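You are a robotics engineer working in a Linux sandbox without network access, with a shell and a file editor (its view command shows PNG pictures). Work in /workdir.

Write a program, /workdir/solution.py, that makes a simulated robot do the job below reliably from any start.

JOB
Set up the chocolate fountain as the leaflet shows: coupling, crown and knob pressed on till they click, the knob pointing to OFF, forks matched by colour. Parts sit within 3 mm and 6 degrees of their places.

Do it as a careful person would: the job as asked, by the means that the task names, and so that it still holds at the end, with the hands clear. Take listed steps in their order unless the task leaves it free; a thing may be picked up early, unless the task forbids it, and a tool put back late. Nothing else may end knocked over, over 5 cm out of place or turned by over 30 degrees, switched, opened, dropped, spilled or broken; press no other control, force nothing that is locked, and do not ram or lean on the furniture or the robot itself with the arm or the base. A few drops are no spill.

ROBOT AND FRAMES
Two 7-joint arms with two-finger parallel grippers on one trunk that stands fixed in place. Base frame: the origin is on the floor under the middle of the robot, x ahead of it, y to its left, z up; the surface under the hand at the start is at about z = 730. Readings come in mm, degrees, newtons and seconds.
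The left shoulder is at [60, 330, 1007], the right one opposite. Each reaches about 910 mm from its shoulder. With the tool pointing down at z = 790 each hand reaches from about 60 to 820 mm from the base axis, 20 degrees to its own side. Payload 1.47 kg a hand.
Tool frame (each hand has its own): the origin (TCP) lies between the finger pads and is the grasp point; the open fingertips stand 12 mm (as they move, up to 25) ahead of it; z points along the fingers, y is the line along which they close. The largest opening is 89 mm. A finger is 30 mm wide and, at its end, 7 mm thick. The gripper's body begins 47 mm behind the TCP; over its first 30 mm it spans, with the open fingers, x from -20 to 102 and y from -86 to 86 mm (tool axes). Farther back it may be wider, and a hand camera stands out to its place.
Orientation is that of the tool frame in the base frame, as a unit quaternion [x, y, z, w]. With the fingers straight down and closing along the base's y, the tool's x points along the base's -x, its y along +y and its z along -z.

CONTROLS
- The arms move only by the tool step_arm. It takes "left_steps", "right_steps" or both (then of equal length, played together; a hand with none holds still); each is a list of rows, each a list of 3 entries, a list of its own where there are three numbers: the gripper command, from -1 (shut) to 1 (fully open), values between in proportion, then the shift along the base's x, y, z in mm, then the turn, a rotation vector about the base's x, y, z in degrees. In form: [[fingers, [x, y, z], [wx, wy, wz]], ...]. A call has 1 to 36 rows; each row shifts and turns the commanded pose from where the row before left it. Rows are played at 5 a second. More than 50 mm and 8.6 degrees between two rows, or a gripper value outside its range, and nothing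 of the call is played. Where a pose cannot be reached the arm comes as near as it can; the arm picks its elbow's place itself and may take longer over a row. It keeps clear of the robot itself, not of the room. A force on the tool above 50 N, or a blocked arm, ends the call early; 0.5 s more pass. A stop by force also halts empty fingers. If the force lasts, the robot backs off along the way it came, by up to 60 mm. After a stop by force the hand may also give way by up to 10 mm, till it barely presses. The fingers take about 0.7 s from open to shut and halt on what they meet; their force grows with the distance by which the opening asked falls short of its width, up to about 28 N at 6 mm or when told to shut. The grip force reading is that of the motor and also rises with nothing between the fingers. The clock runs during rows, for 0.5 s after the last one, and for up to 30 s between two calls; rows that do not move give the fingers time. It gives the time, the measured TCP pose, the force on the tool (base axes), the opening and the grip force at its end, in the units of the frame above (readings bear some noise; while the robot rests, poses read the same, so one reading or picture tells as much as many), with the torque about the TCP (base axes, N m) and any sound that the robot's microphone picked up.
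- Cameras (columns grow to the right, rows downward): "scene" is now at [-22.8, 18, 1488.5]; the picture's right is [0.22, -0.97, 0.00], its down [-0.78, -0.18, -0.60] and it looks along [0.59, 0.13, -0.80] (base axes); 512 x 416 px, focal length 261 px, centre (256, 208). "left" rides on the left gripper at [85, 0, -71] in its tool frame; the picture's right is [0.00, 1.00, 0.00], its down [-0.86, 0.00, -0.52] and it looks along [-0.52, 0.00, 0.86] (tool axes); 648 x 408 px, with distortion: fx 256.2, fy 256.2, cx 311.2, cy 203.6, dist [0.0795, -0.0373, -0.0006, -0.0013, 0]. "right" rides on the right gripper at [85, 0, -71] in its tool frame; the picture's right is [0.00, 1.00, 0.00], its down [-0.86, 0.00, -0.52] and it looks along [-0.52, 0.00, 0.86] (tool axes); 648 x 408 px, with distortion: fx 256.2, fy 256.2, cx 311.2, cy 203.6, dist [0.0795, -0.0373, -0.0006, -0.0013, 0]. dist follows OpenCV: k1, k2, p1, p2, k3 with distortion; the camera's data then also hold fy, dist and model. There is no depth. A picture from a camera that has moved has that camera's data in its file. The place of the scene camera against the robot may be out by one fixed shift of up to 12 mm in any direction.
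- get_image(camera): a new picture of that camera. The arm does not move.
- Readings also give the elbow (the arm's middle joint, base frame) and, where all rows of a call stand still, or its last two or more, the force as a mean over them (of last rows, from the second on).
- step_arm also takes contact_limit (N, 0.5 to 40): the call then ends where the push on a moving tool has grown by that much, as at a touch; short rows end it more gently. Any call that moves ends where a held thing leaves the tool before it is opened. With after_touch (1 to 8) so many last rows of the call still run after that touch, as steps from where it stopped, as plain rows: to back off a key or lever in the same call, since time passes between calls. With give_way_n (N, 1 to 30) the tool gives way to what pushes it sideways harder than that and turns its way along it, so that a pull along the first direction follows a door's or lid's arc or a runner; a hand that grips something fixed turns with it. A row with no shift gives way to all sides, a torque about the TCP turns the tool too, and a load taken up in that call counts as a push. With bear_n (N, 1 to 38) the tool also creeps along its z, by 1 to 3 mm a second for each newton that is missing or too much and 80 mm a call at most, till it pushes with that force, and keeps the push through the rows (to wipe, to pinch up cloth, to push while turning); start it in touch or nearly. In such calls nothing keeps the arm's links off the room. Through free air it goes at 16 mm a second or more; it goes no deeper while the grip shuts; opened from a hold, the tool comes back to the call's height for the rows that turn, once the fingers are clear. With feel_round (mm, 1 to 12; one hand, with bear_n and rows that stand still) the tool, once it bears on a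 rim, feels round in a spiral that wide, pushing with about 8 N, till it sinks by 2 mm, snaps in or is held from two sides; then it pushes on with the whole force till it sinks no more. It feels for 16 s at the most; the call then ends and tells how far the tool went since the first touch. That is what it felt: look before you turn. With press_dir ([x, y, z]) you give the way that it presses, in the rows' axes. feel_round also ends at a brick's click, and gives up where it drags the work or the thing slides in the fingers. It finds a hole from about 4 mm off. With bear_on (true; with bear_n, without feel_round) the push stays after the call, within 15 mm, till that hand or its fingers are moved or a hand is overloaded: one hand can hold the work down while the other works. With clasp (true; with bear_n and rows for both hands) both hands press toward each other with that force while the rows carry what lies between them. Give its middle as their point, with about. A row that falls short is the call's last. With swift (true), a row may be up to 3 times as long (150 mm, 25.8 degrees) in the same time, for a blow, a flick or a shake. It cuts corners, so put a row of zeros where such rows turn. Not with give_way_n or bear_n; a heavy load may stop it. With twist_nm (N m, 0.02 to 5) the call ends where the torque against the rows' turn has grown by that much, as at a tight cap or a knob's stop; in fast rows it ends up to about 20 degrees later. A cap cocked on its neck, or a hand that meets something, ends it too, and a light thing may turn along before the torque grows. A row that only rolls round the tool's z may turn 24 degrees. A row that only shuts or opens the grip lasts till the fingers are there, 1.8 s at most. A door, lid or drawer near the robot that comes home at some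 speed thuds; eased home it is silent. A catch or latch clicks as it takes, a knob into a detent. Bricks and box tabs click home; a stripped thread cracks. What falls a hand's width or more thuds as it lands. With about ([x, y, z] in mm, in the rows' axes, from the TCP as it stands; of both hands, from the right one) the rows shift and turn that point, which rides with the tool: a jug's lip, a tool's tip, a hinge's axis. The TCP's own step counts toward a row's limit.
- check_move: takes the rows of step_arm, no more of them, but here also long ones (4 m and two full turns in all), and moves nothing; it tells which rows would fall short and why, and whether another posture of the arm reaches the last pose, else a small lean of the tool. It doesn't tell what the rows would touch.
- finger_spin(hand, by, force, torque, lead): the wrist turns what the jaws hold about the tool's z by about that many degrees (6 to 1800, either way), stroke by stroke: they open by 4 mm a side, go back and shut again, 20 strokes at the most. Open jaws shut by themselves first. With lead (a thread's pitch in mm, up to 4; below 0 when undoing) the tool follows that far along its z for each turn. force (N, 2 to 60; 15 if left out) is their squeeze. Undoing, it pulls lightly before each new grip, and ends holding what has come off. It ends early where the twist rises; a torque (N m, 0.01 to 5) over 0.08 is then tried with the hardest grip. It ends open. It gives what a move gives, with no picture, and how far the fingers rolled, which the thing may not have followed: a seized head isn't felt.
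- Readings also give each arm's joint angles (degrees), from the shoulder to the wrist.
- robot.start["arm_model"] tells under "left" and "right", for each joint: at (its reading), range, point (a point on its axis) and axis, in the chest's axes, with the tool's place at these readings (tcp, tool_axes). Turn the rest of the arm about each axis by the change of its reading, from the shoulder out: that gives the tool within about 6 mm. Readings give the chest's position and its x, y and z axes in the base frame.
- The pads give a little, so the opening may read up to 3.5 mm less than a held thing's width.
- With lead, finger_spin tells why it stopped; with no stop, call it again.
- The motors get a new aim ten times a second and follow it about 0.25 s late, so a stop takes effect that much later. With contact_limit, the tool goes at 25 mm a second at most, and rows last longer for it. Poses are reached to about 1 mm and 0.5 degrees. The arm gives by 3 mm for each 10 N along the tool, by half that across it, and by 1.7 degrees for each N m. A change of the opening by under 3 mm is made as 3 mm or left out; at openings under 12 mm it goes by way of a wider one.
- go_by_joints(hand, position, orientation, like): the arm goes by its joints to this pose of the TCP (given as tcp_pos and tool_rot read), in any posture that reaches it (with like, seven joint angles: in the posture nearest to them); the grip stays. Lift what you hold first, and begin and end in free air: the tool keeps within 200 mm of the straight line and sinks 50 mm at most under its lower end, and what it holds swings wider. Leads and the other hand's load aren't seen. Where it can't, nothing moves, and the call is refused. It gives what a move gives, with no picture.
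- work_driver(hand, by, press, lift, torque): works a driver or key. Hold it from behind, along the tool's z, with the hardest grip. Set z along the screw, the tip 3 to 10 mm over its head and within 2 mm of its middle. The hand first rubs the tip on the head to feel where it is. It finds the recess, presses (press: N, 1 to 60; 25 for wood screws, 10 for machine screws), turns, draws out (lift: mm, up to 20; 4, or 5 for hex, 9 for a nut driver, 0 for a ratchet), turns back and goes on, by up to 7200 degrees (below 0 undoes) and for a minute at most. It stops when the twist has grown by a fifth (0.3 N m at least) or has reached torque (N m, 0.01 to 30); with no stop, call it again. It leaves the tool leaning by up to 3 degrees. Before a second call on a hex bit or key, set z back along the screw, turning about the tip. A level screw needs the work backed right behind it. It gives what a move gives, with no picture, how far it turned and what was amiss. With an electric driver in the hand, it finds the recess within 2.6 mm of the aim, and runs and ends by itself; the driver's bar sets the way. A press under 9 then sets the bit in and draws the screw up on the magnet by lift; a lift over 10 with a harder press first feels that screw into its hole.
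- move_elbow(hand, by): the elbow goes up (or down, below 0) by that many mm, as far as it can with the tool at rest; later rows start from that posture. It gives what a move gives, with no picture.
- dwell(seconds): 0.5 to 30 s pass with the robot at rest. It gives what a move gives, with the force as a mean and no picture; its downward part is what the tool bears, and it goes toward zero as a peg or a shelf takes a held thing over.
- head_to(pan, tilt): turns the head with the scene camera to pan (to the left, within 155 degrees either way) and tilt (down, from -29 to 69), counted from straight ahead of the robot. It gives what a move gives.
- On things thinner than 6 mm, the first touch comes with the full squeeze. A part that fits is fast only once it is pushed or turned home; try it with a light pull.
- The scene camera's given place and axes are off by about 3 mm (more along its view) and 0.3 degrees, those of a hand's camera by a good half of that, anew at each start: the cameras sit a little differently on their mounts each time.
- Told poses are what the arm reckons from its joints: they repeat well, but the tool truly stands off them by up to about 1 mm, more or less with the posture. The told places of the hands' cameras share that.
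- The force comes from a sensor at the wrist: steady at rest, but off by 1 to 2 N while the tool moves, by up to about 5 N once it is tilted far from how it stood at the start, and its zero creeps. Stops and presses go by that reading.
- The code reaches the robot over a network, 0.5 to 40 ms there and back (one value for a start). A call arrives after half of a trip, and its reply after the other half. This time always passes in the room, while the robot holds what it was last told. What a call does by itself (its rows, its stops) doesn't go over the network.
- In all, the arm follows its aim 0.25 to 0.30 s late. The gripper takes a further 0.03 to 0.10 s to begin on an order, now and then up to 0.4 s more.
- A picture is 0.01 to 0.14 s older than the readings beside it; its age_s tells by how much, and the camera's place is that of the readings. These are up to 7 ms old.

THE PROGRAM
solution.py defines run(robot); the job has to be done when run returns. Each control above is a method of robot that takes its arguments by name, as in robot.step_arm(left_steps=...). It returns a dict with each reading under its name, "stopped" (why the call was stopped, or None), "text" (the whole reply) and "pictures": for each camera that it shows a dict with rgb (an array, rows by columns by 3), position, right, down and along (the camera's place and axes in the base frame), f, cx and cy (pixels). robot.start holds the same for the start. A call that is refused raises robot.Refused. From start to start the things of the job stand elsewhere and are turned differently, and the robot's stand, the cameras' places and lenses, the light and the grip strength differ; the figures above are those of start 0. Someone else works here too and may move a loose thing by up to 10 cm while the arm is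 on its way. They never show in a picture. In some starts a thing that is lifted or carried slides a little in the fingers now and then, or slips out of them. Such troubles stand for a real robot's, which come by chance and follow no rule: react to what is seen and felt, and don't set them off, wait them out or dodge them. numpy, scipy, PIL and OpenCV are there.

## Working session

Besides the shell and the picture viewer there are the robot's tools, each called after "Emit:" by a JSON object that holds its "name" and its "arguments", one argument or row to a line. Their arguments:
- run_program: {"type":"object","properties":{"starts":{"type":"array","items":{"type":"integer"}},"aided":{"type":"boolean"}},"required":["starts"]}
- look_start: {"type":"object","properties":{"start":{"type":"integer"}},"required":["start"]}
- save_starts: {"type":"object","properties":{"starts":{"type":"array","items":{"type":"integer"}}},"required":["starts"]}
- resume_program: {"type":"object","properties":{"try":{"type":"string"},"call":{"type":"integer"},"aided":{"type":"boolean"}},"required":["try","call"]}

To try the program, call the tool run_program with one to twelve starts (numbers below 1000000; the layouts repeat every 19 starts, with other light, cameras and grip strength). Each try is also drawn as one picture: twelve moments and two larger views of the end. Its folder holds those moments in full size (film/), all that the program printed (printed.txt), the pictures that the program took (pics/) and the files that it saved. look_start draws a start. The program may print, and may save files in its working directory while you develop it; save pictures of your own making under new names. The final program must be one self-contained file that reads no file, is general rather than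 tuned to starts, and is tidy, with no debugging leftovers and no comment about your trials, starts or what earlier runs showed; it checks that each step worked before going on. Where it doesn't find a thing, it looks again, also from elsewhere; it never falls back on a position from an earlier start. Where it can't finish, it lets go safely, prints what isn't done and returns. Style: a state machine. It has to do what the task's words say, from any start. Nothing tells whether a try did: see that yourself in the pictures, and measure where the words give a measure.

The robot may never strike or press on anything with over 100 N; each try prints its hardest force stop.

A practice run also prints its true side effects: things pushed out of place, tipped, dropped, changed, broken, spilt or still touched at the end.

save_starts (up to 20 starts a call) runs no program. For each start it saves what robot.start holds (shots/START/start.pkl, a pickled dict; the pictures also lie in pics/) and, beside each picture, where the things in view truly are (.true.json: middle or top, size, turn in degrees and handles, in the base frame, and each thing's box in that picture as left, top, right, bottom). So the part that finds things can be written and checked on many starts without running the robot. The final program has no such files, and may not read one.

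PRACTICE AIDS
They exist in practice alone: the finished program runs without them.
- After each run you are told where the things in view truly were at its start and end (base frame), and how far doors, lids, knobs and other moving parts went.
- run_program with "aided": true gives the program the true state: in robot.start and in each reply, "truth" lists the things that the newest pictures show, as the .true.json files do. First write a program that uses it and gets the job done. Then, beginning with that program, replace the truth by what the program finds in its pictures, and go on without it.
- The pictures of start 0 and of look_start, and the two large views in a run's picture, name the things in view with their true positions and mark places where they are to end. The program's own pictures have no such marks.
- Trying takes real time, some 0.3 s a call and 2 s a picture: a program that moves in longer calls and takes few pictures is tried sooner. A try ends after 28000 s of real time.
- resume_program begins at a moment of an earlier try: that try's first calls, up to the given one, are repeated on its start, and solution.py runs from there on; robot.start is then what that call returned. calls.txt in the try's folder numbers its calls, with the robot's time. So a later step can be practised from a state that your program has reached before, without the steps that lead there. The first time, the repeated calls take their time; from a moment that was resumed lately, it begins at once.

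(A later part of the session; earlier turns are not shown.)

```bash
cd /workdir; cat src/e_plan.py
```

```text
# ---------------------------------------------------------------- planning grasps

PLAY = 12.0                      # how much wider than a part the fingers open round it
AZIMUTHS = np.arange(0, 360, 15)


@dataclass
class Grasp:
    tool: Pose                   # in the part's frame
    width: float
    cost: float
    short: float = 0.0           # how far above its place the part has to be let go


@dataclass
class Plan:
    arm: Arm
    grasp: Grasp
    goal: Pose
    cost: float
    relay: bool = False          # whether the goal is only a place to take the part anew from


def pad_cover(tool, width, low, high, doubt):
    """How many mm of the part's axis, between two levels, lie well within the pads if it is off by the doubt."""
    axis = corners([-doubt, doubt], [0], np.arange(low + 0.5, high)).reshape(2, -1, 3)
    x, _, z = np.moveaxis(tool.local(axis), -1, 0)
    over = np.abs(np.dstack([x, z - fingertip(width) + 18.5])) - [11, 14.5]
    inside = 4 - np.linalg.norm(np.maximum(over, 0), axis=-1) - np.minimum(over.max(-1), 0)
    return np.clip(inside / 4, 0, 1).sum(1).min()


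def pad_corners(R, width):
    """The centres of the fingertips' rounded corners, from the TCP."""
    return corners([-11, 11], [0], [fingertip(width) - 4]) @ R.T


def upright_tools(low, high, width):
    """Tool poses from above, with the pads as well centred on the band as they can be."""
    for lean in (-20, -10, 0, 10, 20, 30, 37, 45, 52):
        R = tool_axes(0, lean)
        ends, offsets = pad_corners(R, width), np.arange(-24, 24, 1.5)
        for bottom in np.arange(low - 6, high - 5, max((high - low) / 6, 1.5)):
            tools = [Pose([x, 0, bottom + 4 - ends[:, 2].min()], R) for x in offsets]
            covers = np.array([pad_cover(tool, width, low, high, 2.5) for tool in tools])
            k = np.argmax(covers - 1e-3 * np.abs(offsets + ends[:, 0].mean()))
            yield tools[k], lean, covers[k], 0.0


def sideways_tools(low, high, width):
    """Tool poses from the side, with the fingertips past the axis but short of the far side."""
    for lean in (-60, -50, 50, 55, 60, 70, 80, 95, 110, 125, 135):
        R = tool_axes(0, lean)
        ends, side = pad_corners(R, width), np.sign(lean)
        for bottom in np.arange(low - 6, high - 5, max((high - low) / 4, 2.4)):
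            for past in np.arange(min(width / 2 - 2.2, 15), 2, -max(width / 8, 2.5))[:3]:
                tool = Pose([side * (past - 4 - (side * ends[:, 0]).max()), 0, bottom + 4 - ends[:, 2].min()], R)
                yield tool, lean, pad_cover(tool, width, low, high, 1), max(0.0, 2 - bottom)


@cache
def grasps_for(part, lying):
    """The ways to hold a part between the pads, the firmest first; the closing line is across its axis."""
    grasps, itself = [], [(part.shape, Pose())]
    for low, high, width in part.bands:
        for tool, lean, cover, short in (sideways_tools if lying else upright_tools)(low, high, width):
            gaps = [clearance(*placed_balls([tool], rows), itself, -np.inf)[0]
                    for rows in (finger_balls(width + 2), finger_balls(width + PLAY), BODY)]
            if cover >= 2 and gaps[0] > 0.3 and gaps[1] > 0.8 and gaps[2] > 4:
                awkward = min(((lean - 28) / 25) ** 2, 7) + short / 4
                grasps.append(Grasp(tool, width, 12 / cover + awkward, short))
    return sorted(grasps, key=lambda grasp: grasp.cost)


def way_out(tool):
    """The direction nearest to straight up in which open fingers leave a part."""
    return unit(UP - tool.R[:, 1] * tool.R[2, 1])


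def stay_costs(arm, tools, openings, rise, things):
    """For each pose, what it costs to come down to it from this far up and to work the fingers there."""
    costs = arm.strain(tools)
    costs = np.maximum(costs, arm.strain([tool.shifted(UP * rise) for tool in tools]))
    fingers = np.vstack([finger_balls(opening) for opening in openings])
    for height in (0, 15, 40, 75):
        left = np.flatnonzero(np.isfinite(costs))
        if len(left):
            poses = [tools[k].shifted(way_out(tools[k]) * height) for k in left]
            near, far = clearance(*placed_balls(poses, fingers), things), clearance(*arm.body_balls(poses), things)
            cost = 1.5 * ramp(near, 6, 1) ** 2 + 2 * ramp(far, 25, 4) ** 2
            costs[left] += np.where((near > 1) & (far > 4), cost, np.inf)
    return costs


def best_plan(arms, part, pose, goals, things, rise, most_short, limit=30.0):
    """The cheapest way to take a part from a pose to one of the goals, or None; the first arm is preferred."""
    lying, standing = pose.tilt > 60, goals[0].tilt < 45
    top = heading(pose.R[2]) + 180 if pose.tilt > 3 else 0
    spins = [Pose(R=yaw(top + a)) for a in AZIMUTHS]
    found = Plan(None, None, None, limit)
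    for grasp in grasps_for(part, lying):
        if grasp.cost >= found.cost:
            break
        short = grasp.short * standing
        if short > most_short or standing and grasp.tool.axis[2] > -0.1:
            continue
        openings = (grasp.width, grasp.width + PLAY)
        holds = [hold for hold in (spin @ grasp.tool for spin in spins) if not lying or abs((pose @ hold).R[2, 1]) < 0.55]
        holds = [hold for hold in holds if (pose @ hold).axis[2] < -0.3]
        for rank, arm in enumerate(arms if holds else []):
            picks = rank + stay_costs(arm, [pose @ hold for hold in holds], openings, 90, things)
            picks += [(pose @ hold).R[2, 1] ** 2 * (12 if lying else 2) for hold in holds]
            usable = [k for k in np.argsort(picks) if grasp.cost + picks[k] < found.cost]
            pairs = [(k, goal) for k in usable[:24 // len(goals) + 2] for goal in goals]
            if pairs:
                tools = [goal.shifted(UP * short) @ holds[k] for k, goal in pairs]
                costs = grasp.cost + stay_costs(arm, tools, openings, rise, things)
                costs += [picks[k] + degrees_apart(pose @ holds[k], tool) / 200 + 12 * tool.R[2, 1] ** 2
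                          for (k, _), tool in zip(pairs, tools)]
                if costs.min() < found.cost:
                    k, goal = pairs[costs.argmin()]
                    found = Plan(arm, Grasp(holds[k], grasp.width, grasp.cost, short), goal, costs.min())
    return found if found.arm else None


def relay_plan(arms, part, goals, table):
    """The cheapest way to put a part down so that it can then be taken to one of the goals, or None."""
    things, shape, plans = table.obstacles(part), part.shape, []
    stands = [[np.eye(3)]] if shape.height < 6 * shape.radius else []
    lies = [[yaw(a) @ pitch(shape.lying_tilts[0]) for a in range(0, 360, 45)]] if part.pose.tilt > 60 else []
    for spot in table.free_spots(part):
        for turns in stands + lies:
            for rest in (shape.resting(spot, R, spot[2]) for R in turns):
                second = best_plan(arms, part, rest, goals, things, part.travel + 40, part.most_short, 13)
                first = second and best_plan(arms, part, part.pose, [rest @ Pose(R=yaw(a)) for a in AZIMUTHS], things, 60, 6)
                if first:
                    plans.append(Plan(first.arm, first.grasp, first.goal, first.cost + second.cost, relay=True))
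            if plans:
                return min(plans, key=lambda plan: plan.cost)
    return None


def in_the_way(arms, part, goals, table):
    """The nearest loose part that keeps the hand from taking this one to its place, or None."""
    loose = [other for other in table.parts if other.pose and other is not part and not (other.placed or other.host)]
    fixed = [thing for thing in table.obstacles(part) if all(thing[1] is not other.pose for other in loose)]
    plan = best_plan(arms, part, part.pose, goals, fixed, part.travel + 40, part.most_short)
    for other in sorted(loose, key=lambda other: np.linalg.norm(other.pose.p - part.pose.p)) if plan else []:
        tools, width = [pose @ plan.grasp.tool for pose in (part.pose, plan.goal)], plan.grasp.width
        if np.isinf(stay_costs(plan.arm, tools, (width, width + PLAY), 0, [(other.shape, other.pose)])).any():
            return other
    return None


def press_plan(arms, at_hand, part, things):
    """The arm and the pose in which the fingertips just touch a part's top."""
    level, opening = part.press
    options = []
    for lean in (0, 15, 30, 45):
        for azimuth in AZIMUTHS:
            R = tool_axes(azimuth, lean)
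            ends = pad_corners(R, opening)
            lowest = ends[ends[:, 2].argmin()] if lean else ends.mean(0)
            options.append((lean, Pose(part.pose(UP * level) + UP * 4 - lowest, R)))
    plans = [(cost + lean / 10 + 3 * (arm is not at_hand), arm, tool) for arm in arms
             for cost, (lean, tool) in zip(stay_costs(arm, [tool for _, tool in options], [opening], 60, things), options)]
    cost, arm, tool = min(plans, key=lambda plan: plan[0])
    if not np.isfinite(cost):
        raise StepFailed("its top can't be reached")
    return arm, tool
```

```bash
cd /workdir; cat src/f_job.py
```

```text
# ---------------------------------------------------------------- the job

class State(Enum):
    SURVEY = auto()
    SEARCH = auto()
    FIND = auto()
    PICK = auto()
    PUT_DOWN = auto()
    CARRY = auto()
    SEAT = auto()
    PRESS = auto()
    CHECK = auto()
    DONE = auto()


class Job:
    """The state machine. Each state's method does one step, checks it and names the next state."""

    MOST_STEPS, MOST_FAILURES = 220, 9
    OFF = 90                     # where the knob's mark points, from the base's x
    AROUND = np.array([(0, -1), (1, 0), (0, 1), (-1, 0)])
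    NUDGES = ((0, 0, 0), (0, 0, 0), (1.3, 0, 0), (-1.3, 0, 0), (0, 1.3, 0), (0, -1.3, 0))

    def __init__(self, robot):
        self.robot = robot
        self.arms = [Arm(robot, "left"), Arm(robot, "right")]
        self.table = Table()
        self.arm = None          # the arm at work; the other one is at home
        self.plan = None
        self.held = None         # the pose of the part in the tool's frame, while it is gripped
        self.goal = None         # its pose in the base's frame, unless it is only to be put down
        self.origin = None       # where it was taken from
        self.calibrated = False
        self.begin(self.table.parts[0])

    def run(self):
        state = State.SURVEY
        for _ in range(self.MOST_STEPS):
            try:
                state = getattr(self, state.name.lower())()
            except (StepFailed, self.robot.Refused) as failure:
                print(f"{self.part.name}: {failure}")
                state = self.recover(state)
            if state is State.DONE:
                break
        self.finish()

    def begin(self, part, aside=False, host=None):
        """Turns to a part: to put it on, to set it aside, or to leave it in another fork's tube."""
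        self.part, self.aside, part.host = part, aside, host
        self.last_seen, self.slipped, self.clicked, self.presses, self.failures = None, False, False, 0, 0
        for arm in self.arms:
            arm.shunned.clear()
        return State.FIND

    def next_part(self):
        waiting = self.table.waiting()
        return self.begin(waiting[0]) if waiting else State.DONE

    def clear_the_way(self):
        """Turns to the part that is in the way of this one."""
        other = None if self.aside or self.part.host else in_the_way(self.arms, self.part, self.goals(), self.table)
        hosts = [fork for fork in self.table.waiting() if fork.shape is FORK and fork is not other and not fork.host]
        if not other or other.shape is FORK and not hosts:
            raise StepFailed("no grasp leads to its place")
        return self.begin(other, host=hosts[-1]) if other.shape is FORK else self.begin(other, aside=True)

    # ------------------------------------------------------------ moving about

    def load(self):
        """The balls of the fingers and of what they hold, in the tool's frame."""
        if self.held:
            return loaded_balls(self.part, self.held, self.arm.opening)
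        return finger_balls(self.arm.asked)

    def obstacles(self):
        return self.table.obstacles(self.part if self.held else None)

    def travel(self, goal, then=()):
        self.arm.travel(goal, self.obstacles(), self.load(), then, careful=bool(self.held))

    def roomiest(self, poses, costs, gap):
        """The cheapest of these poses that is in reach and clear of all things."""
        costs = costs + self.arm.strain(poses) + np.where(self.arm.room(poses, self.obstacles(), self.load()) > gap, 0, np.inf)
        if not np.isfinite(costs.min()):
            raise StepFailed("there is no room for the hand")
        return poses[costs.argmin()]

    def use(self, arm):
        """Sends the arm that has worked so far home if it is another one's turn."""
        if self.arm and self.arm is not arm:
            self.arm.go_home(self.obstacles(), self.load(), [self.arm.home])
        self.arm = arm

    def nearest_arm(self, place):
        return min(self.arms, key=lambda arm: abs(np.linalg.norm(arm.shoulder - place) - 520) - 60 * (arm is self.arm))

    def view(self, place, distance, offset):
        """A picture of a place from above, some way off it."""
        self.arm.asked = OPEN
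        options = corners([0, -30, 30, -60, 60], [CAMERA_DOWN, 15, 0, 45], [0, 30, 60, 100, 150])
        bearing = heading(place - self.arm.shoulder)
        poses = [looking_at(place, bearing + by, lean, distance + more, offset) for by, lean, more in options]
        self.travel(self.roomiest(poses, np.abs(options - [0, CAMERA_DOWN, 0]) @ [1 / 60, 1 / 30, 1 / 40], 20))
        return self.arm.look()

    def view_of(self, part, offset):
        return self.view(part.pose(part.shape.middle), part.shape.height / 2 + 165, offset)

    def goals(self):
        turns = [self.OFF] if self.part.name == "knob" else AZIMUTHS
        return [self.table.base @ Pose(self.part.target, yaw(a)) for a in turns]

    def way_of(self, plan):
        """The waypoints of the tool from gripping the part to letting it go."""
        part, grasp = self.part, plan.grasp
        start, end = part.pose @ grasp.tool, plan.goal @ grasp.tool
        hover = end.shifted(UP * (part.lift if plan.relay else part.travel + 20))
        load = loaded_balls(part, grasp.tool.inverse(), grasp.width)
        route = plan.arm.route(start.shifted(UP * part.lift), hover, self.table.obstacles(part), load)
        return [start, *route, end.shifted(UP * grasp.short)]

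    def choose_plan(self, direct, relay):
        """The cheapest of a few plans, with what the joints make of its whole way counted in; or None."""
        part, things, rated = self.part, self.table.obstacles(self.part), []
        arms = sorted(self.arms, key=lambda arm: arm is not self.arm)
        while len(rated) < 4:
            plan = direct and best_plan(arms, part, part.pose, self.goals(), things, part.travel + 40, part.most_short)
            plan = plan or relay and relay_plan(arms, part, self.goals(), self.table)
            if not plan:
                break
            way = self.way_of(plan)
            effort = plan.arm.from_home([way[1], *way], things, finger_balls(OPEN))[1]
            rated.append((-plan.cost - effort, plan))
            if effort < 4:
                break
            plan.arm.shunned += [way[0], way[-1]]
        return best(*rated)[1]

    # ------------------------------------------------------------ handling the part

    def holds(self):
        return self.held and self.arm.opening > self.plan.grasp.width - 5

    def near_seat(self, place):
        return np.linalg.norm((place - self.table.base(self.part.target))[:2]) < 25

    def lift(self):
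        """Raises the held part till it is clear of what it stood on or in."""
        part, pose = self.part, self.arm.pose @ self.held
        over_seat = self.table.base(part.target)[2] + part.travel + 15 - pose.p[2]
        self.arm.move(self.arm.pose.shifted(UP * (max(over_seat, 5) if self.near_seat(pose.p) else part.lift)), pace=12)

    def let_go(self):
        """Opens the fingers and draws them up till they are clear of the part."""
        arm = self.arm
        self.part.pose, self.held = arm.pose @ self.held, None
        arm.grip(self.plan.grasp.width + PLAY)
        top = max(pose(shape.rims[0])[:, 2].max() for shape, pose in self.table.things()
                  if isinstance(shape, Lathe) and np.linalg.norm((pose.p - self.part.pose.p)[:2]) < 30)
        arm.rise(top + 45)

    def over_goal(self, height):
        return (self.table.base @ self.goal).shifted(UP * height) @ self.held.inverse()

    def height_left(self):
        return (self.arm.pose @ self.held).p[2] - (self.table.base @ self.goal).p[2]

    def push(self, home):
        """Pushes harder and harder till the part clicks."""
        for force in (14, 22, 30, 38):
            if not self.clicked:
                self.arm.feel(home.shifted(-UP * (force / 2 + 4)), force, 1.2)
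                self.clicked = self.arm.clicked

    def points_right(self, pose, picture):
        """Whether the part is turned as it should be; only the knob has a direction."""
        if self.part.name != "knob":
            return True
        marked = along_mark(self.part.shape, pose, [picture])
        return bool(marked) and degrees_apart(marked, self.table.base @ self.goal) < 5

    def take_aim(self):
        """Measures the part in the fingers and the base in one picture, so that the camera's errors cancel."""
        part, picture = self.part, self.arm.look()
        pose = in_fingers(part.shape, picture.tool @ self.held, picture)
        if part.name == "knob":
            pose = along_mark(part.shape, pose, [picture]) or pose
        self.held = picture.tool.inverse() @ pose
        self.table.refit_base(picture, [(part.shape, pose)])

    # ------------------------------------------------------------ the states

    def survey(self):
        """Looks over the whole table and finds the base, the boards and the parts not yet known."""
        self.use(None)
        for arm in self.arms:
            arm.grip(OPEN)
            arm.rise(1070)
        tours = [[looking_at(np.array([x, y, TABLE]), 0, CAMERA_DOWN, 390)
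                  for y, rows in zip(columns, ((320, 490, 660), (660, 490, 320))) for x in rows]
                 for columns in ((520, 230), (-330, -60))]
        for arm, tour in zip(self.arms, tours):
            arm.swing_home([*tour, arm.home], [])
        pictures = []
        for arm, tour in zip(self.arms, tours):
            shots = []
            for pose in tour:
                arm.try_move(pose)
                shots.append(arm.shot())
            arm.try_move(arm.home)
            if not self.calibrated:
                arm.calibration = calibrate([Picture(*shot, Calibration()) for shot in shots])
            pictures += [Picture(*shot, arm.calibration) for shot in shots]
        self.calibrated = True
        if not self.table.base and not self.table.find_fixtures(pictures):
            raise StepFailed("the base or a board isn't in sight")
        self.table.find_parts(pictures)
        if not self.part.pose:
            raise StepFailed("it isn't in sight")
        return State.FIND

    def search(self):
        """Looks for a lost part round the place where it was last seen."""
        part, table, place = self.part, self.table, self.last_seen * [1, 1, 0] + UP * (TABLE + 20)
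        self.use(self.nearest_arm(place))
        pictures = [self.view(place, 260, offset) for offset in 90 * self.AROUND]
        rating, pose = table.search(part, pictures, table.around(place, 200) & table.untried(part))
        part.pose = pose if rating > table.LIKELY else None
        return State.FIND if part.pose else State.SURVEY

    def find(self):
        """Looks at the next part from close by and plans how to take it."""
        part, table = self.part, self.table
        if not part.pose:
            return State.SURVEY
        self.last_seen, upright = part.pose(part.shape.middle), part.pose.tilt < 10
        plan = self.choose_plan(direct=True, relay=False)
        self.use(plan.arm if plan else self.nearest_arm(self.last_seen))
        pictures = [self.view_of(part, offset) for offset in (45 * self.AROUND[::2] if upright else 70 * self.AROUND)]
        rating, part.pose = table.recognise(part, pictures)
        moved = part.pose and np.linalg.norm(part.pose(part.shape.middle) - self.last_seen) > 30
        if rating < (table.LIKELY if moved else table.PROBABLE):
            part.ghosts.append(self.last_seen)
            part.pose = None
            raise StepFailed("it isn't where it was")
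        if moved or upright and part.pose.tilt >= 10:
            return State.FIND
        turned = along_mark(part.shape, part.pose, pictures) if part.name == "knob" else part.pose
        part.pose = turned or part.pose
        self.plan = self.choose_plan(direct=turned and not self.aside, relay=True)
        if not self.plan:
            return self.clear_the_way()
        self.goal = None if self.plan.relay else table.base.inverse() @ self.plan.goal
        self.use(self.plan.arm)
        return State.PICK

    def pick(self):
        """Comes down over the part, looks once more, grips it and lifts it."""
        arm, part, grasp = self.arm, self.part, self.plan.grasp
        way = self.way_of(self.plan)
        tool, top = way[0], part.pose(part.shape.rims[0])[:, 2].max()
        height = max(top + 16 - tool.p[2] - pad_corners(tool.R, grasp.width)[:, 2].min(), 25)
        self.travel(tool.shifted(way_out(tool) * height), way)
        arm.confirm(way)
        picture, others = arm.look(), self.table.things(part)
        pose = fit(part.shape, part.pose, [picture], (3, 3, 1, 1, 1, 0.01), others=others, axes=np.eye(3))
        if np.linalg.norm(pose.p - part.pose.p) > 5 or likeness(part, pose, [picture], others) < self.table.LIKELY:
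            raise StepFailed("it has moved")
        part.pose, tool, arm.asked = pose, pose @ grasp.tool, grasp.width + PLAY
        arm.move(tool.shifted(way_out(tool) * (height - 6)), pace=2)
        if not arm.feel(tool, 6, 4):
            raise StepFailed("the fingers met something")
        arm.grip(0)
        if abs(arm.opening + 1 - grasp.width) > 3.5:
            arm.grip(grasp.width + PLAY)
            raise StepFailed("the grip is not as wide as the part")
        self.origin, self.slipped, self.presses, held = pose, False, 0, arm.pose.inverse() @ pose
        self.held = held.shifted([0, -held(part.shape.middle)[1], 0])
        self.lift()
        return State.CARRY if self.goal else State.PUT_DOWN

    def put_down(self):
        """Sets the part down where the plan says, to take it anew from there."""
        tool = self.plan.goal @ self.held.inverse()
        self.travel(tool.shifted(UP * self.part.lift), [tool])
        self.arm.feel(tool.shifted(UP * (self.plan.grasp.short - 3)), 4, 2)
        if not self.holds():
            raise StepFailed("it slipped")
        if self.arm.pose.p[2] - tool.p[2] > 15:
            raise StepFailed("it caught on the way down")
        self.let_go()
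        return self.next_part() if self.aside else State.FIND

    def carry(self):
        """Brings the part over its place."""
        part = self.part
        hover, seated = self.over_goal(part.travel + 20), self.over_goal(self.plan.grasp.short)
        back = -unit(hover.R[:, 0] * [1, 1, 0])
        options = corners(np.array([0, 25, 50, -25]), [0], np.arange(0, 120, 15))
        poses = [hover.shifted(back * (part.shape.radius + 25 + by) + UP * up) for by, _, up in options]
        self.travel(self.roomiest(poses, np.abs(options) @ [1 / 15, 0, 1 / 30], 15), [hover, seated])
        self.take_aim()
        self.travel(self.over_goal(part.travel + 12), [seated])
        self.take_aim()
        return State.SEAT

    def seat(self):
        """Lowers the part onto its seat, presses it home if it clicks, and lets go."""
        arm, part, short = self.arm, self.part, self.plan.grasp.short
        height = part.travel + 5
        for nudge in np.array(self.NUDGES) * (1 + self.failures % 2):
            arm.move(self.over_goal(height).shifted(nudge), pace=8)
            arm.feel(self.over_goal(short - 4 - part.drag / 3).shifted(nudge), 4 + part.drag, 1.6)
            self.clicked = bool(part.press) and arm.clicked
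            if not self.holds():
                raise StepFailed("it slipped")
            if self.clicked or self.height_left() < part.most_left:
                break
            height = self.height_left() + 5
            arm.move(arm.pose.shifted(UP * 5))
            self.take_aim()
        else:
            raise StepFailed("it caught on the way down")
        if part.press and not short:
            self.push(self.over_goal(0))
        self.let_go()
        return State.PRESS if part.press and short and not self.clicked else State.CHECK

    def press(self):
        """Pushes the part home with the fingertips."""
        part = self.part
        part.pose = self.table.base @ self.goal
        arm, tool = press_plan(self.arms, self.arm, part, self.table.obstacles(part))
        self.use(arm)
        arm.grip(part.press[1])
        self.travel(tool.shifted(UP * (part.travel + 8)), [tool])
        self.presses += 1
        self.push(tool)
        arm.rise(tool.p[2] + 30)
        return State.CHECK

    def check(self):
        """Looks whether the part sits at its place; one that has slipped has to show more plainly."""
        part, table = self.part, self.table
        part.pose = table.base @ self.goal
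        for offset in -45 * self.AROUND[::2]:
            picture = self.view_of(part, offset)
            table.refit_base(picture, [(part.shape, table.base @ self.goal)])
            goal = table.base @ self.goal
            rating, pose = table.on_seat(part, goal, picture)
            off = pose(part.shape.middle) - goal(part.shape.middle)
            seen = rating > (table.PLAIN if self.slipped else table.PROBABLE)
            centred = seen and np.linalg.norm(off[:2]) < part.most_off and pose.tilt < 6
            if self.clicked or centred and abs(off[2]) < 4 and (not part.press or self.presses > 1):
                part.pose, part.placed = goal, not part.host
                return self.next_part()
            if centred and part.press and self.presses < 3 and self.points_right(pose, picture):
                return State.PRESS
        self.last_seen, part.pose = goal.p, pose if rating > table.PLAIN else None
        raise StepFailed("it doesn't sit at its place")

    def recover(self, failed):
        """Backs off after a failed step and names the state to go on with."""
        part, arm = self.part, self.arm
        self.failures += 1
        if self.failures >= self.MOST_FAILURES:
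            return State.DONE
        if not arm:
            return State.SURVEY
        try:
            if self.holds() and self.clicked:
                self.let_go()
            elif self.holds():
                self.lift()
                if self.goal and self.failures % 3:
                    return State.CARRY
                self.goal, self.plan.goal = None, self.origin
                return State.PUT_DOWN
            else:
                if self.held:
                    self.last_seen, self.slipped = (arm.pose @ self.held).p, True
                    self.held = part.pose = None
                arm.rise(arm.pose.p[2] + 40)
        except (StepFailed, self.robot.Refused):
            return self.recover(failed)
        if self.clicked or self.goal and failed in (State.CARRY, State.SEAT, State.PRESS) and self.near_seat(self.last_seen):
            return State.CHECK
        return State.FIND if part.pose else State.SURVEY if self.last_seen is None else State.SEARCH

    def finish(self):
        """Sets down what the hand still holds, clears the hands and tells what isn't done."""
        with suppress(StepFailed, self.robot.Refused):
            if self.holds():
                self.plan.goal = self.origin
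                self.put_down()
        with suppress(StepFailed, self.robot.Refused):
            if self.holds():
                self.arm.feel(self.arm.pose.shifted(-UP * 300), 4, 4)
                self.let_go()
        with suppress(StepFailed, self.robot.Refused):
            self.held = None
            self.use(None)
        left = [part.name for part in self.table.parts if not part.placed]
        print("Not done: " + ", ".join(left) if left else "The fountain is set up.")


def run(robot):
    Job(robot).run()
```

```bash
cd /workdir; cat src/c_table.py; cat dev/hooks.py
```

```text
# ---------------------------------------------------------------- what stands on the table

class Table:
    """What is known of the table: its bare wood, the base, the boards and the parts."""

    AREA = ((150, -750), (1000, 850))
    PLAIN, SURE, PROBABLE, LIKELY = 0.45, 0.4, 0.3, 0.15

    def __init__(self):
        self.parts = parts_of_leaflet()
        self.base, self.boards = None, []
        low, high = self.AREA
        x, y = np.meshgrid(np.arange(low[0], high[0], GRID), np.arange(low[1], high[1], GRID), indexing="ij")
        self.grid = np.dstack([x, y, np.full(x.shape, TABLE)])
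        self.top = np.ones(x.shape, bool)

    def fixtures(self):
        return [(BASE, self.base), *self.boards]

    def things(self, without=None):
        """Shapes and poses of all that is known, except one part."""
        return self.fixtures() + [(part.shape, part.pose) for part in self.parts if part.pose and part is not without]

    @property
    def leaflet(self):
        """The pose of the leaflet, which leans back behind the boards."""
        return Pose(np.mean([pose.p for _, pose in self.boards], axis=0) + [170, 0, 0], pitch(35))

    def obstacles(self, without=None):
        return self.things(without) + [(LEAFLET, self.leaflet)]

    def waiting(self):
        """The parts that aren't on yet and whose seat is free, in the leaflet's order."""
        return [part for part in self.parts if not part.placed and all(other.host is not part for other in self.parts)]

    def floor(self, places):
        """The level of the table, board or base plate under each place."""
        levels = np.full(places.shape[:-1], TABLE)
        for shape, pose in self.fixtures():
            slab = shape.members[0][0]
            over = np.all(np.abs(pose.local(places) - slab.middle)[..., :2] < slab.half[:2], axis=-1)
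            levels[over] = TABLE + slab.high[2]
        return levels

    def find_fixtures(self, pictures):
        """Finds the base and the boards, and where there is wood; tells whether all were found."""
        rating, base = find_base(pictures)
        if rating < 0.3:
            return False
        found = [(BASE, base)]
        for shape in (FORK_BOARD, TIER_BOARD):
            apart = [(rating, pose) for rating, pose in find_board(shape, pictures, self.AREA)
                     if all(np.linalg.norm(pose.p - other.p) > 220 for _, other in found)]
            if not apart or apart[0][0] < 0.3:
                return False
            found.append((shape, apart[0][1]))
        self.base, self.boards = base, found[1:]
        self.match_forks(pictures)
        bare = (plan_view(pictures, "wood", self.grid + 5 * UP)[0] < 0.5).astype(np.uint8)
        self.top = cv2.morphologyEx(bare, cv2.MORPH_OPEN, np.ones((int(125 / GRID) | 1,) * 2)) == 0
        self.top |= box_sum(self.floor(self.grid) > TABLE, 30) > 0.5
        self.top &= (np.abs(self.grid - self.leaflet.p - [150, 0, 0])[..., :2] > [150, 225]).any(-1)
        return True

    def refit_base(self, picture, more):
        """Measures the base anew in a picture in which more things stand in front of it."""
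        placed = [part for part in self.parts if part.placed]
        others = more + [(part.shape, part.pose) for part in placed]
        base = fit(BASE, self.base, [picture], (4, 4, 1.5, 0.1, 0.1, 2), others=others)
        if edge_support(BASE, base, [picture], others) < self.LIKELY:
            base = best((self.SURE, base), find_base([picture]))[1]
        for part in placed:
            part.pose = base @ self.base.inverse() @ part.pose
        self.base = base

    def on_seat(self, part, goal, picture):
        """The rating and pose of a part that sits at its goal or has stopped on the way down to it."""
        others, matches = self.things(part), []
        for height in np.linspace(0, part.travel, 3) if part.press else [0]:
            pose = fit(part.shape, goal.shifted(UP * height), [picture], (4, 4, 1.5, 3, 3, 0.01), others=others)
            matches.append((likeness(part, pose, [picture], others) * (0.85 if height else 1), pose))
        return best(*matches)

    def match_forks(self, pictures):
        """Gives each fork the tube whose ring has its colour."""
        ring = np.array([yaw(a)[0] for a in range(0, 360, 30)]) * 7.5
        rings = self.base(np.array([ring + (*tube, 70) for tube in TUBES]))
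        shares = np.array([plan_view(pictures, colour, rings)[0].mean(1) for colour in FORK_COLOURS])
        order = max(permutations(range(len(TUBES))), key=lambda order: shares[range(len(order)), order].sum())
        for part in self.parts:
            if part.shape is FORK:
                part.seat = (*TUBES[order[FORK_COLOURS.index(part.colour)]], 20)

    def tops(self, without):
        """The level of the highest thing over each place of the grid; a fork stands in its rack, not on it."""
        tops = self.floor(self.grid)
        for shape, pose in self.things(without):
            if shape not in (FORK_BOARD, TIER_BOARD, FORK):
                near = np.linalg.norm((self.grid - pose(shape.middle))[..., :2], axis=-1) < shape.reach
                tops[near] = np.maximum(tops[near], shape.tops(pose, self.grid[near]))
        return tops

    def free_spots(self, part):
        """Level places with room all round, those nearest to the middle of the robot's reach first."""
        ground = self.grid[::6, ::6][box_sum(~self.top, 90)[::6, ::6] == 0]
        around = self.floor(ground[:, None] + corners(*[[-1, 0, 1]] * 2, [0]) * (part.shape.reach + 12))
        ground[:, 2] = around.max(1)
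        ground = ground[np.ptp(around, axis=1) == 0]
        room = np.min([shape.distance(pose.local(ground + 25 * UP)) for shape, pose in self.obstacles(part)
                       if shape is not TIER_BOARD], axis=0)
        rating = np.minimum(room - part.shape.reach, 70) - np.linalg.norm(ground[:, :2] - (460, part.pose.p[1] / 2), axis=1) / 5
        return ground[peaks((rating + 1000) * (room > part.shape.reach + 15), ground, 90, 4)]

    def search(self, part, pictures, where):
        """The rating and pose of the best match for a part that rests over the marked places of the grid."""
        shape, tops = part.shape, self.tops(part)
        coloured = np.zeros(tops.shape, bool)
        for rise in (min(shape.radius, shape.height / 2), shape.height - 3):
            colour, seen = plan_view(pictures, part.colour, self.grid * [1, 1, 0] + (tops + rise)[..., None] * UP)
            coloured |= box_sum(colour, 0.7 * shape.radius) > 0.25 * box_sum(seen, 0.7 * shape.radius) + 0.1
        poses = resting_poses(shape, tops, np.argwhere(where & coloured & self.top))
        poses[:, :2] = poses[:, :2] * GRID + self.AREA[0]
        guesses = Finder(part, pictures, self.things(part)).likeliest(poses, 5)
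        return best(*(self.match(part, guess, pictures) for guess in guesses))

    def around(self, place, radius):
        return np.linalg.norm((self.grid - place)[..., :2], axis=-1) < radius

    def untried(self, part):
        """All places but those where the last close looks didn't show the part."""
        return ~np.any([~self.top, *(self.around(ghost, 20) for ghost in part.ghosts[-2:])], axis=0)

    def match(self, part, guess, pictures):
        """The rating and pose of the part as it best fits the pictures near a guess."""
        middle = guess(part.shape.middle)
        others = [(shape, pose) for shape, pose in self.things(part)
                  if np.linalg.norm(pose(shape.middle) - middle) < shape.reach + 150 and shape is not TIER_BOARD]
        pictures = [picture for picture in pictures if picture.shows(guess(part.shape.skin[0][::20])).mean() > 0.4]
        pictures = sorted(pictures, key=lambda picture: np.linalg.norm(picture.eye - middle))[:4]
        levels = np.unique(self.floor(middle + corners(*[[-1, 0, 1]] * 2, [0]) * part.shape.radius))
        rating, pose = settle(part, guess, pictures, others, levels)
        return rating * (0.5 + 0.5 * surround_support(part.shape, pose, pictures, others)), pose

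    def recognise(self, part, pictures):
        """The rating and pose of a part in close pictures of where it should be; it may have been moved."""
        place = part.pose(part.shape.middle)
        found = best(self.match(part, part.pose, pictures), self.search(part, pictures, self.around(place, 25)))
        return found if found[0] > self.SURE else best(found, self.search(part, pictures, self.around(place, 130)))

    def find_parts(self, pictures):
        """Looks for the parts whose place isn't known, the plainest to see first."""
        order = ("basin", "raspberries", "marshmallows", "tier", "fork", "knob", "auger", "crown", "tower", "coupling")
        for part in (part for word in order for part in self.parts if word in part.name and not part.pose):
            bare, untried = self.tops(part) <= TABLE + BOARD_HEIGHT, self.untried(part)
            rating, pose = self.search(part, pictures, untried & bare)
            if rating < self.SURE:
                rating, pose = best((rating, pose), self.search(part, pictures, untried & ~bare))
            part.pose = pose if rating > self.LIKELY else None




# ================================================================ DEV HOOKS (not part of the final program)
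import pickle as _pk, time as _tm, traceback as _tb
np.set_printoptions(suppress=True, precision=1, linewidth=200)
_D = dict(n=0, job=None, truth=None, t0=_tm.time(), state='')
_NAME={'knob':'control knob','coupling':'drive coupling','basin':'fountain basin','auger':'fountain auger','tower':'fountain tower','crown':'fountain crown','raspberries':'cup of raspberries','marshmallows':'cup of marshmallows'}
_LOG = open('log.txt', 'w')
_print = print
def _log(*a): _print(*a, file=_LOG, flush=True)
def print(*a): _log('>>>', *a); _print(*a, flush=True)
class _Spy:
    def __init__(s, r): s._r = r; s.start = r.start; s.Refused = r.Refused; s.time = 0; s.calls = 0
    def __getattr__(s, name):
        f = getattr(s._r, name)
        def call(**k):
            s.calls += 1
            try: rep = f(**k)
            except s._r.Refused as e: _log('   REFUSED', name, e); raise
            if name == 'get_image': _D['truth'] = rep.get('truth'); return rep
            s.time = rep.get('time', s.time)
            ex = [l for l in rep['text'].split('\n') if not l.startswith(('left_','right_','time','chest','head','left joints','right joints','stops so far','hardest'))]
            h = k.get('hand') or ('left' if 'left_steps' in k else 'right')
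            opts = {a: b for a, b in k.items() if 'steps' not in a and a not in ('hand','position','orientation','like')}
            if h + '_tcp_pos' in rep:
                line = f"   #{s.calls} {s.time:.0f}s {name[:4]} {h[0]} {opts or ''} p{np.array(rep[h+'_tcp_pos'])} F{np.array(rep[h+'_wrist_force'])} o{rep[h+'_opening']} j{np.round(rep[h+'_joint angles']).astype(int).tolist()} {[e.replace('the force on the tool changed by as much as was asked; the commanded pose now lies on the row','TOUCH@').split('@')[0][:150] for e in ex] or ''}"
                if ex or opts: _log(line)
                _D['moves'].write(line + '\n'); _D['moves'].flush()
            else: _log('   ', name, rep['text'][:300])
            return rep
        return call
_shot = Arm.shot
def _shot2(self):
    sh = _shot(self); j = _D['job']; _D['n'] += 1
    d = dict(sh[0]); d['rgb'] = cv2.imencode('.png', d['rgb'])[1]
    _pk.dump(dict(data=d, tool=(sh[1].p, sh[1].R), opening=sh[2], cal=(self.calibration.shift, self.calibration.warmth), side=self.side, truth=_D['truth'],
                  base=j.table.base and (j.table.base.p, j.table.base.R), boards=[(p.p, p.R) for _, p in j.table.boards], held=j.held and (j.held.p, j.held.R), goal=j.goal and (j.goal.p, j.goal.R),
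                  parts=[(p.name, p.pose and (p.pose.p, p.pose.R), p.placed, p.seat) for p in j.table.parts], part=j.part and j.part.name),
             open(f"p{_D['n']:03d}_{(j.part.name if j.part else 'end').replace(' ','')[:6]}_{_D['state']}.pkl", 'wb'))
    return sh
Arm.shot = _shot2
def _err(part, pose):
    if pose is None: return 'None'
    c = pose(part.shape.middle); o = f'{c} t{pose.tilt:.1f}'
    T = [t for t in _D['truth'] or [] if t['name'] == _NAME.get(part.name, 'fondue fork' if 'fork' in part.name else part.name)]
    if T:
        t = min(T, key=lambda t: np.linalg.norm(c - t['centre'])); o += f" err{c - t['centre']} tt{t['tilt']}"
    return o
def _berr(b):
    T = [t for t in _D['truth'] or [] if t['name'] == 'fountain base']
    return f'base{b.p} {heading(b.R[:,0]):.1f}' + (f" err{(b(BASE.middle)-T[0]['centre'])[:2]}" if T else '')
def _snapshot(j, state):
    e = lambda p: p and (p.p, p.R); t = j.table; pl = j.plan
    return dict(state=state, base=e(t.base), boards=[e(p) for _, p in t.boards], top=np.packbits(t.top), part=t.parts.index(j.part), arm=j.arm and j.arm.side,
                parts=[(e(p.pose), p.placed, p.seat, p.host and t.parts.index(p.host), p.ghosts) for p in t.parts],
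                plan=pl and (pl.arm.side, e(pl.grasp.tool), pl.grasp.width, pl.grasp.short, e(pl.goal), pl.cost, pl.relay), poses={k: e(getattr(j, k)) for k in ('held', 'goal', 'origin')},
                plain={k: v for k, v in vars(j).items() if isinstance(v, (bool, int, float, np.ndarray, np.bool_)) or k == 'last_seen'},
                arms=[(a.calibration.shift, a.calibration.warmth, a.asked, [e(p) for p in a.shunned], a.posture, a.opening) for a in j.arms])
def _restore(j, d):
    P = lambda x: x and Pose(*x); t = j.table; arm = {a.side: a for a in j.arms}
    t.base = P(d['base']); t.boards = [(s, P(b)) for s, b in zip((FORK_BOARD, TIER_BOARD), d['boards'])]; t.top = np.unpackbits(d['top'])[:t.top.size].reshape(t.top.shape) > 0
    for p, (pose, placed, seat, host, ghosts) in zip(t.parts, d['parts']): p.pose, p.placed, p.seat, p.host, p.ghosts = P(pose), placed, seat, host and t.parts[host], ghosts
    j.part = t.parts[d['part']]; j.arm = arm.get(d['arm']); vars(j).update(d['plain']); vars(j).update({k: P(v) for k, v in d['poses'].items()}); pl = d['plan']
    j.plan = pl and Plan(arm[pl[0]], Grasp(P(pl[1]), pl[2], 0, pl[3]), P(pl[4]), pl[5], pl[6])
    for a, (sh, w, asked, shun, q, o) in zip(j.arms, d['arms']): a.calibration, a.asked, a.shunned = Calibration(sh, w), asked, [P(x) for x in shun]
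    return State[d['state'].upper()]
def _wrap(name):
    f = getattr(Job, name)
    def g(self, *a, **k):
        part = self.part
        if name in [s.name.lower() for s in State]:
            _D['state'] = name
            _pk.dump(_snapshot(self, name), open(f"s{_D['spy'].calls:03d}_{name}.pkl", 'wb'))
            _log(f"{name.upper()} {part and part.name} [#{_D['spy'].calls} p{_D['n']} {_D['spy'].time:.0f}s real {_tm.time()-_D['t0']:.0f}s]")
        goal, clicked = self.goal, self.clicked
        r = f(self, *a, **k)
        if name == 'survey':
            _log('  ', _berr(self.table.base), [p.p[:2] for _, p in self.table.boards], [a.calibration for a in self.arms])
            _log('  ', '; '.join(f'{p.name} {p.pose(p.shape.middle).round().astype(int)} t{p.pose.tilt:.0f}' if p.pose else p.name + ' NONE' for p in self.table.parts if not p.placed))
        if name == 'search': _log('  ', _err(part, part.pose))
        if name == 'find' and r is State.PICK:
            pl = self.plan; a, b = part.pose @ pl.grasp.tool, pl.goal @ pl.grasp.tool
            _log('  ', _err(part, part.pose), f'plan {pl.arm.side} c{pl.cost:.1f} lean{np.degrees(np.arcsin(pl.grasp.tool.R[2,0])):.0f} az{heading(a.R[:,0]):.0f}>{heading(b.R[:,0]):.0f} short{pl.grasp.short:.1f}' + ('' if self.goal else f' RELAY to {pl.goal.p} t{pl.goal.tilt:.0f}'))
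        if name == 'pick' and self.held: _log('  ', _err(part, part.pose), 'open', self.arm.opening, 'held', self.held(part.shape.middle), self.held.axis * 57.3)
        if name == 'take_aim': _log('   aim held', self.held(part.shape.middle), self.held.axis * 57.3, _err(part, self.arm.pose @ self.held), _berr(self.table.base))
        if name == 'height_left': _log(f'   left {r:.1f}')
        if name == 'check':
            T = _D['truth'] or []; b = self.table.base
            _log('   goal', _err(part, b @ goal), 'clicked', clicked, r, [(t['foot_top_z'], t['yaw']) for t in T if t['name'] == _NAME.get(part.name, part.name)])
        return r
    setattr(Job, name, g)
for _n in [s.name.lower() for s in State if s is not State.DONE] + ['take_aim', 'height_left']: _wrap(_n)
def _logged(name):
    f = getattr(Table, name)
    def g(self, part, *a):
        t0 = _tm.time(); r = f(self, part, *a)
        if name != 'search' or _D['state'] != 'survey' or r[0] < .4: _log(f'   {name} {part.name} {r[0]:.2f}', _err(part, r[1]), f'{_tm.time()-t0:.0f}s')
        return r
    setattr(Table, name, g)
_logged('search'); _logged('recognise')
_on_seat = Table.on_seat
def _on_seat2(self, part, goal, picture):
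    r = _on_seat(self, part, goal, picture)
    _log(f'   on_seat {r[0]:.2f} off{r[1](part.shape.middle) - goal(part.shape.middle)} t{r[1].tilt:.1f}')
    return r
Table.on_seat = _on_seat2
# fault injection: the fingers open for a moment somewhere on the way
_DROP = 0.0
_RESUME = ''
_play = Arm.play
def _play2(self, rows, **o):
    j = _D['job']
    if _DROP and j and j.held and not o and _D['state'] in ('pick', 'carry') and self.asked == 0:
        left = _D['drops'].get(j.part.name, 1e9)
        if left < len(rows):
            del _D['drops'][j.part.name]
            if left: _play(self, rows[:left])
            _log(f'   INJECTED DROP of {j.part.name} at {(self.pose @ j.held).p}')
            self.asked = min(j.plan.grasp.width + 8, 89); _play(self, [(s * .5, w * .5) for s, w in rows[left:left + 2]] + [STILL]); self.grip(0)
            self.reply['stopped'] = 'injected drop'
            return False
        if left < 1e8: _D['drops'][j.part.name] -= len(rows)
    return _play(self, rows, **o)
Arm.play = _play2
def run(robot):
    _rng = np.random.default_rng(int(abs(robot.start['left_tcp_pos'][0] * 1000 + robot.start['right_tcp_pos'][1] * 10)))
    _D['drops'] = {p.name: int(_rng.integers(2, 32)) for p in parts_of_leaflet() if _rng.random() < _DROP}
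    _log('drops', _D['drops'])
    _D['moves'] = open('moves.txt', 'w'); _D['spy'] = spy = _Spy(robot)
    if _RESUME:
        folder, name, _D['stop'] = (_RESUME + ':').split(':')[:3]; now = spy.start; spy.start = _pk.load(open(f'/workdir/runs/{folder}/first.pkl', 'rb'))
    _pk.dump({k: v for k, v in spy.start.items() if k != 'pictures'}, open('first.pkl', 'wb'))
    _D['job'] = job = Job(spy)
    if _RESUME:
        d = _pk.load(open(f'/workdir/runs/{folder}/{name}.pkl', 'rb')); first = _restore(job, d); spy.calls = int(name[1:4])
        for a in job.arms: a.reply = now if 'left_tcp_pos' in now else robot.dwell(seconds=.5)
        def once(): del job.survey; return first
        job.survey = once
        if _D['stop']:
            nxt = job.next_part
            job.next_part = lambda: State.DONE if job.part.name.startswith(_D['stop']) and job.part.placed else nxt()
    try: job.run()
    except Exception: print(_tb.format_exc()[-700:])
    print(f"END robot {spy.time:.0f}s real {_tm.time()-_D['t0']:.0f}s calls {spy.calls} pics {_D['n']}")
```

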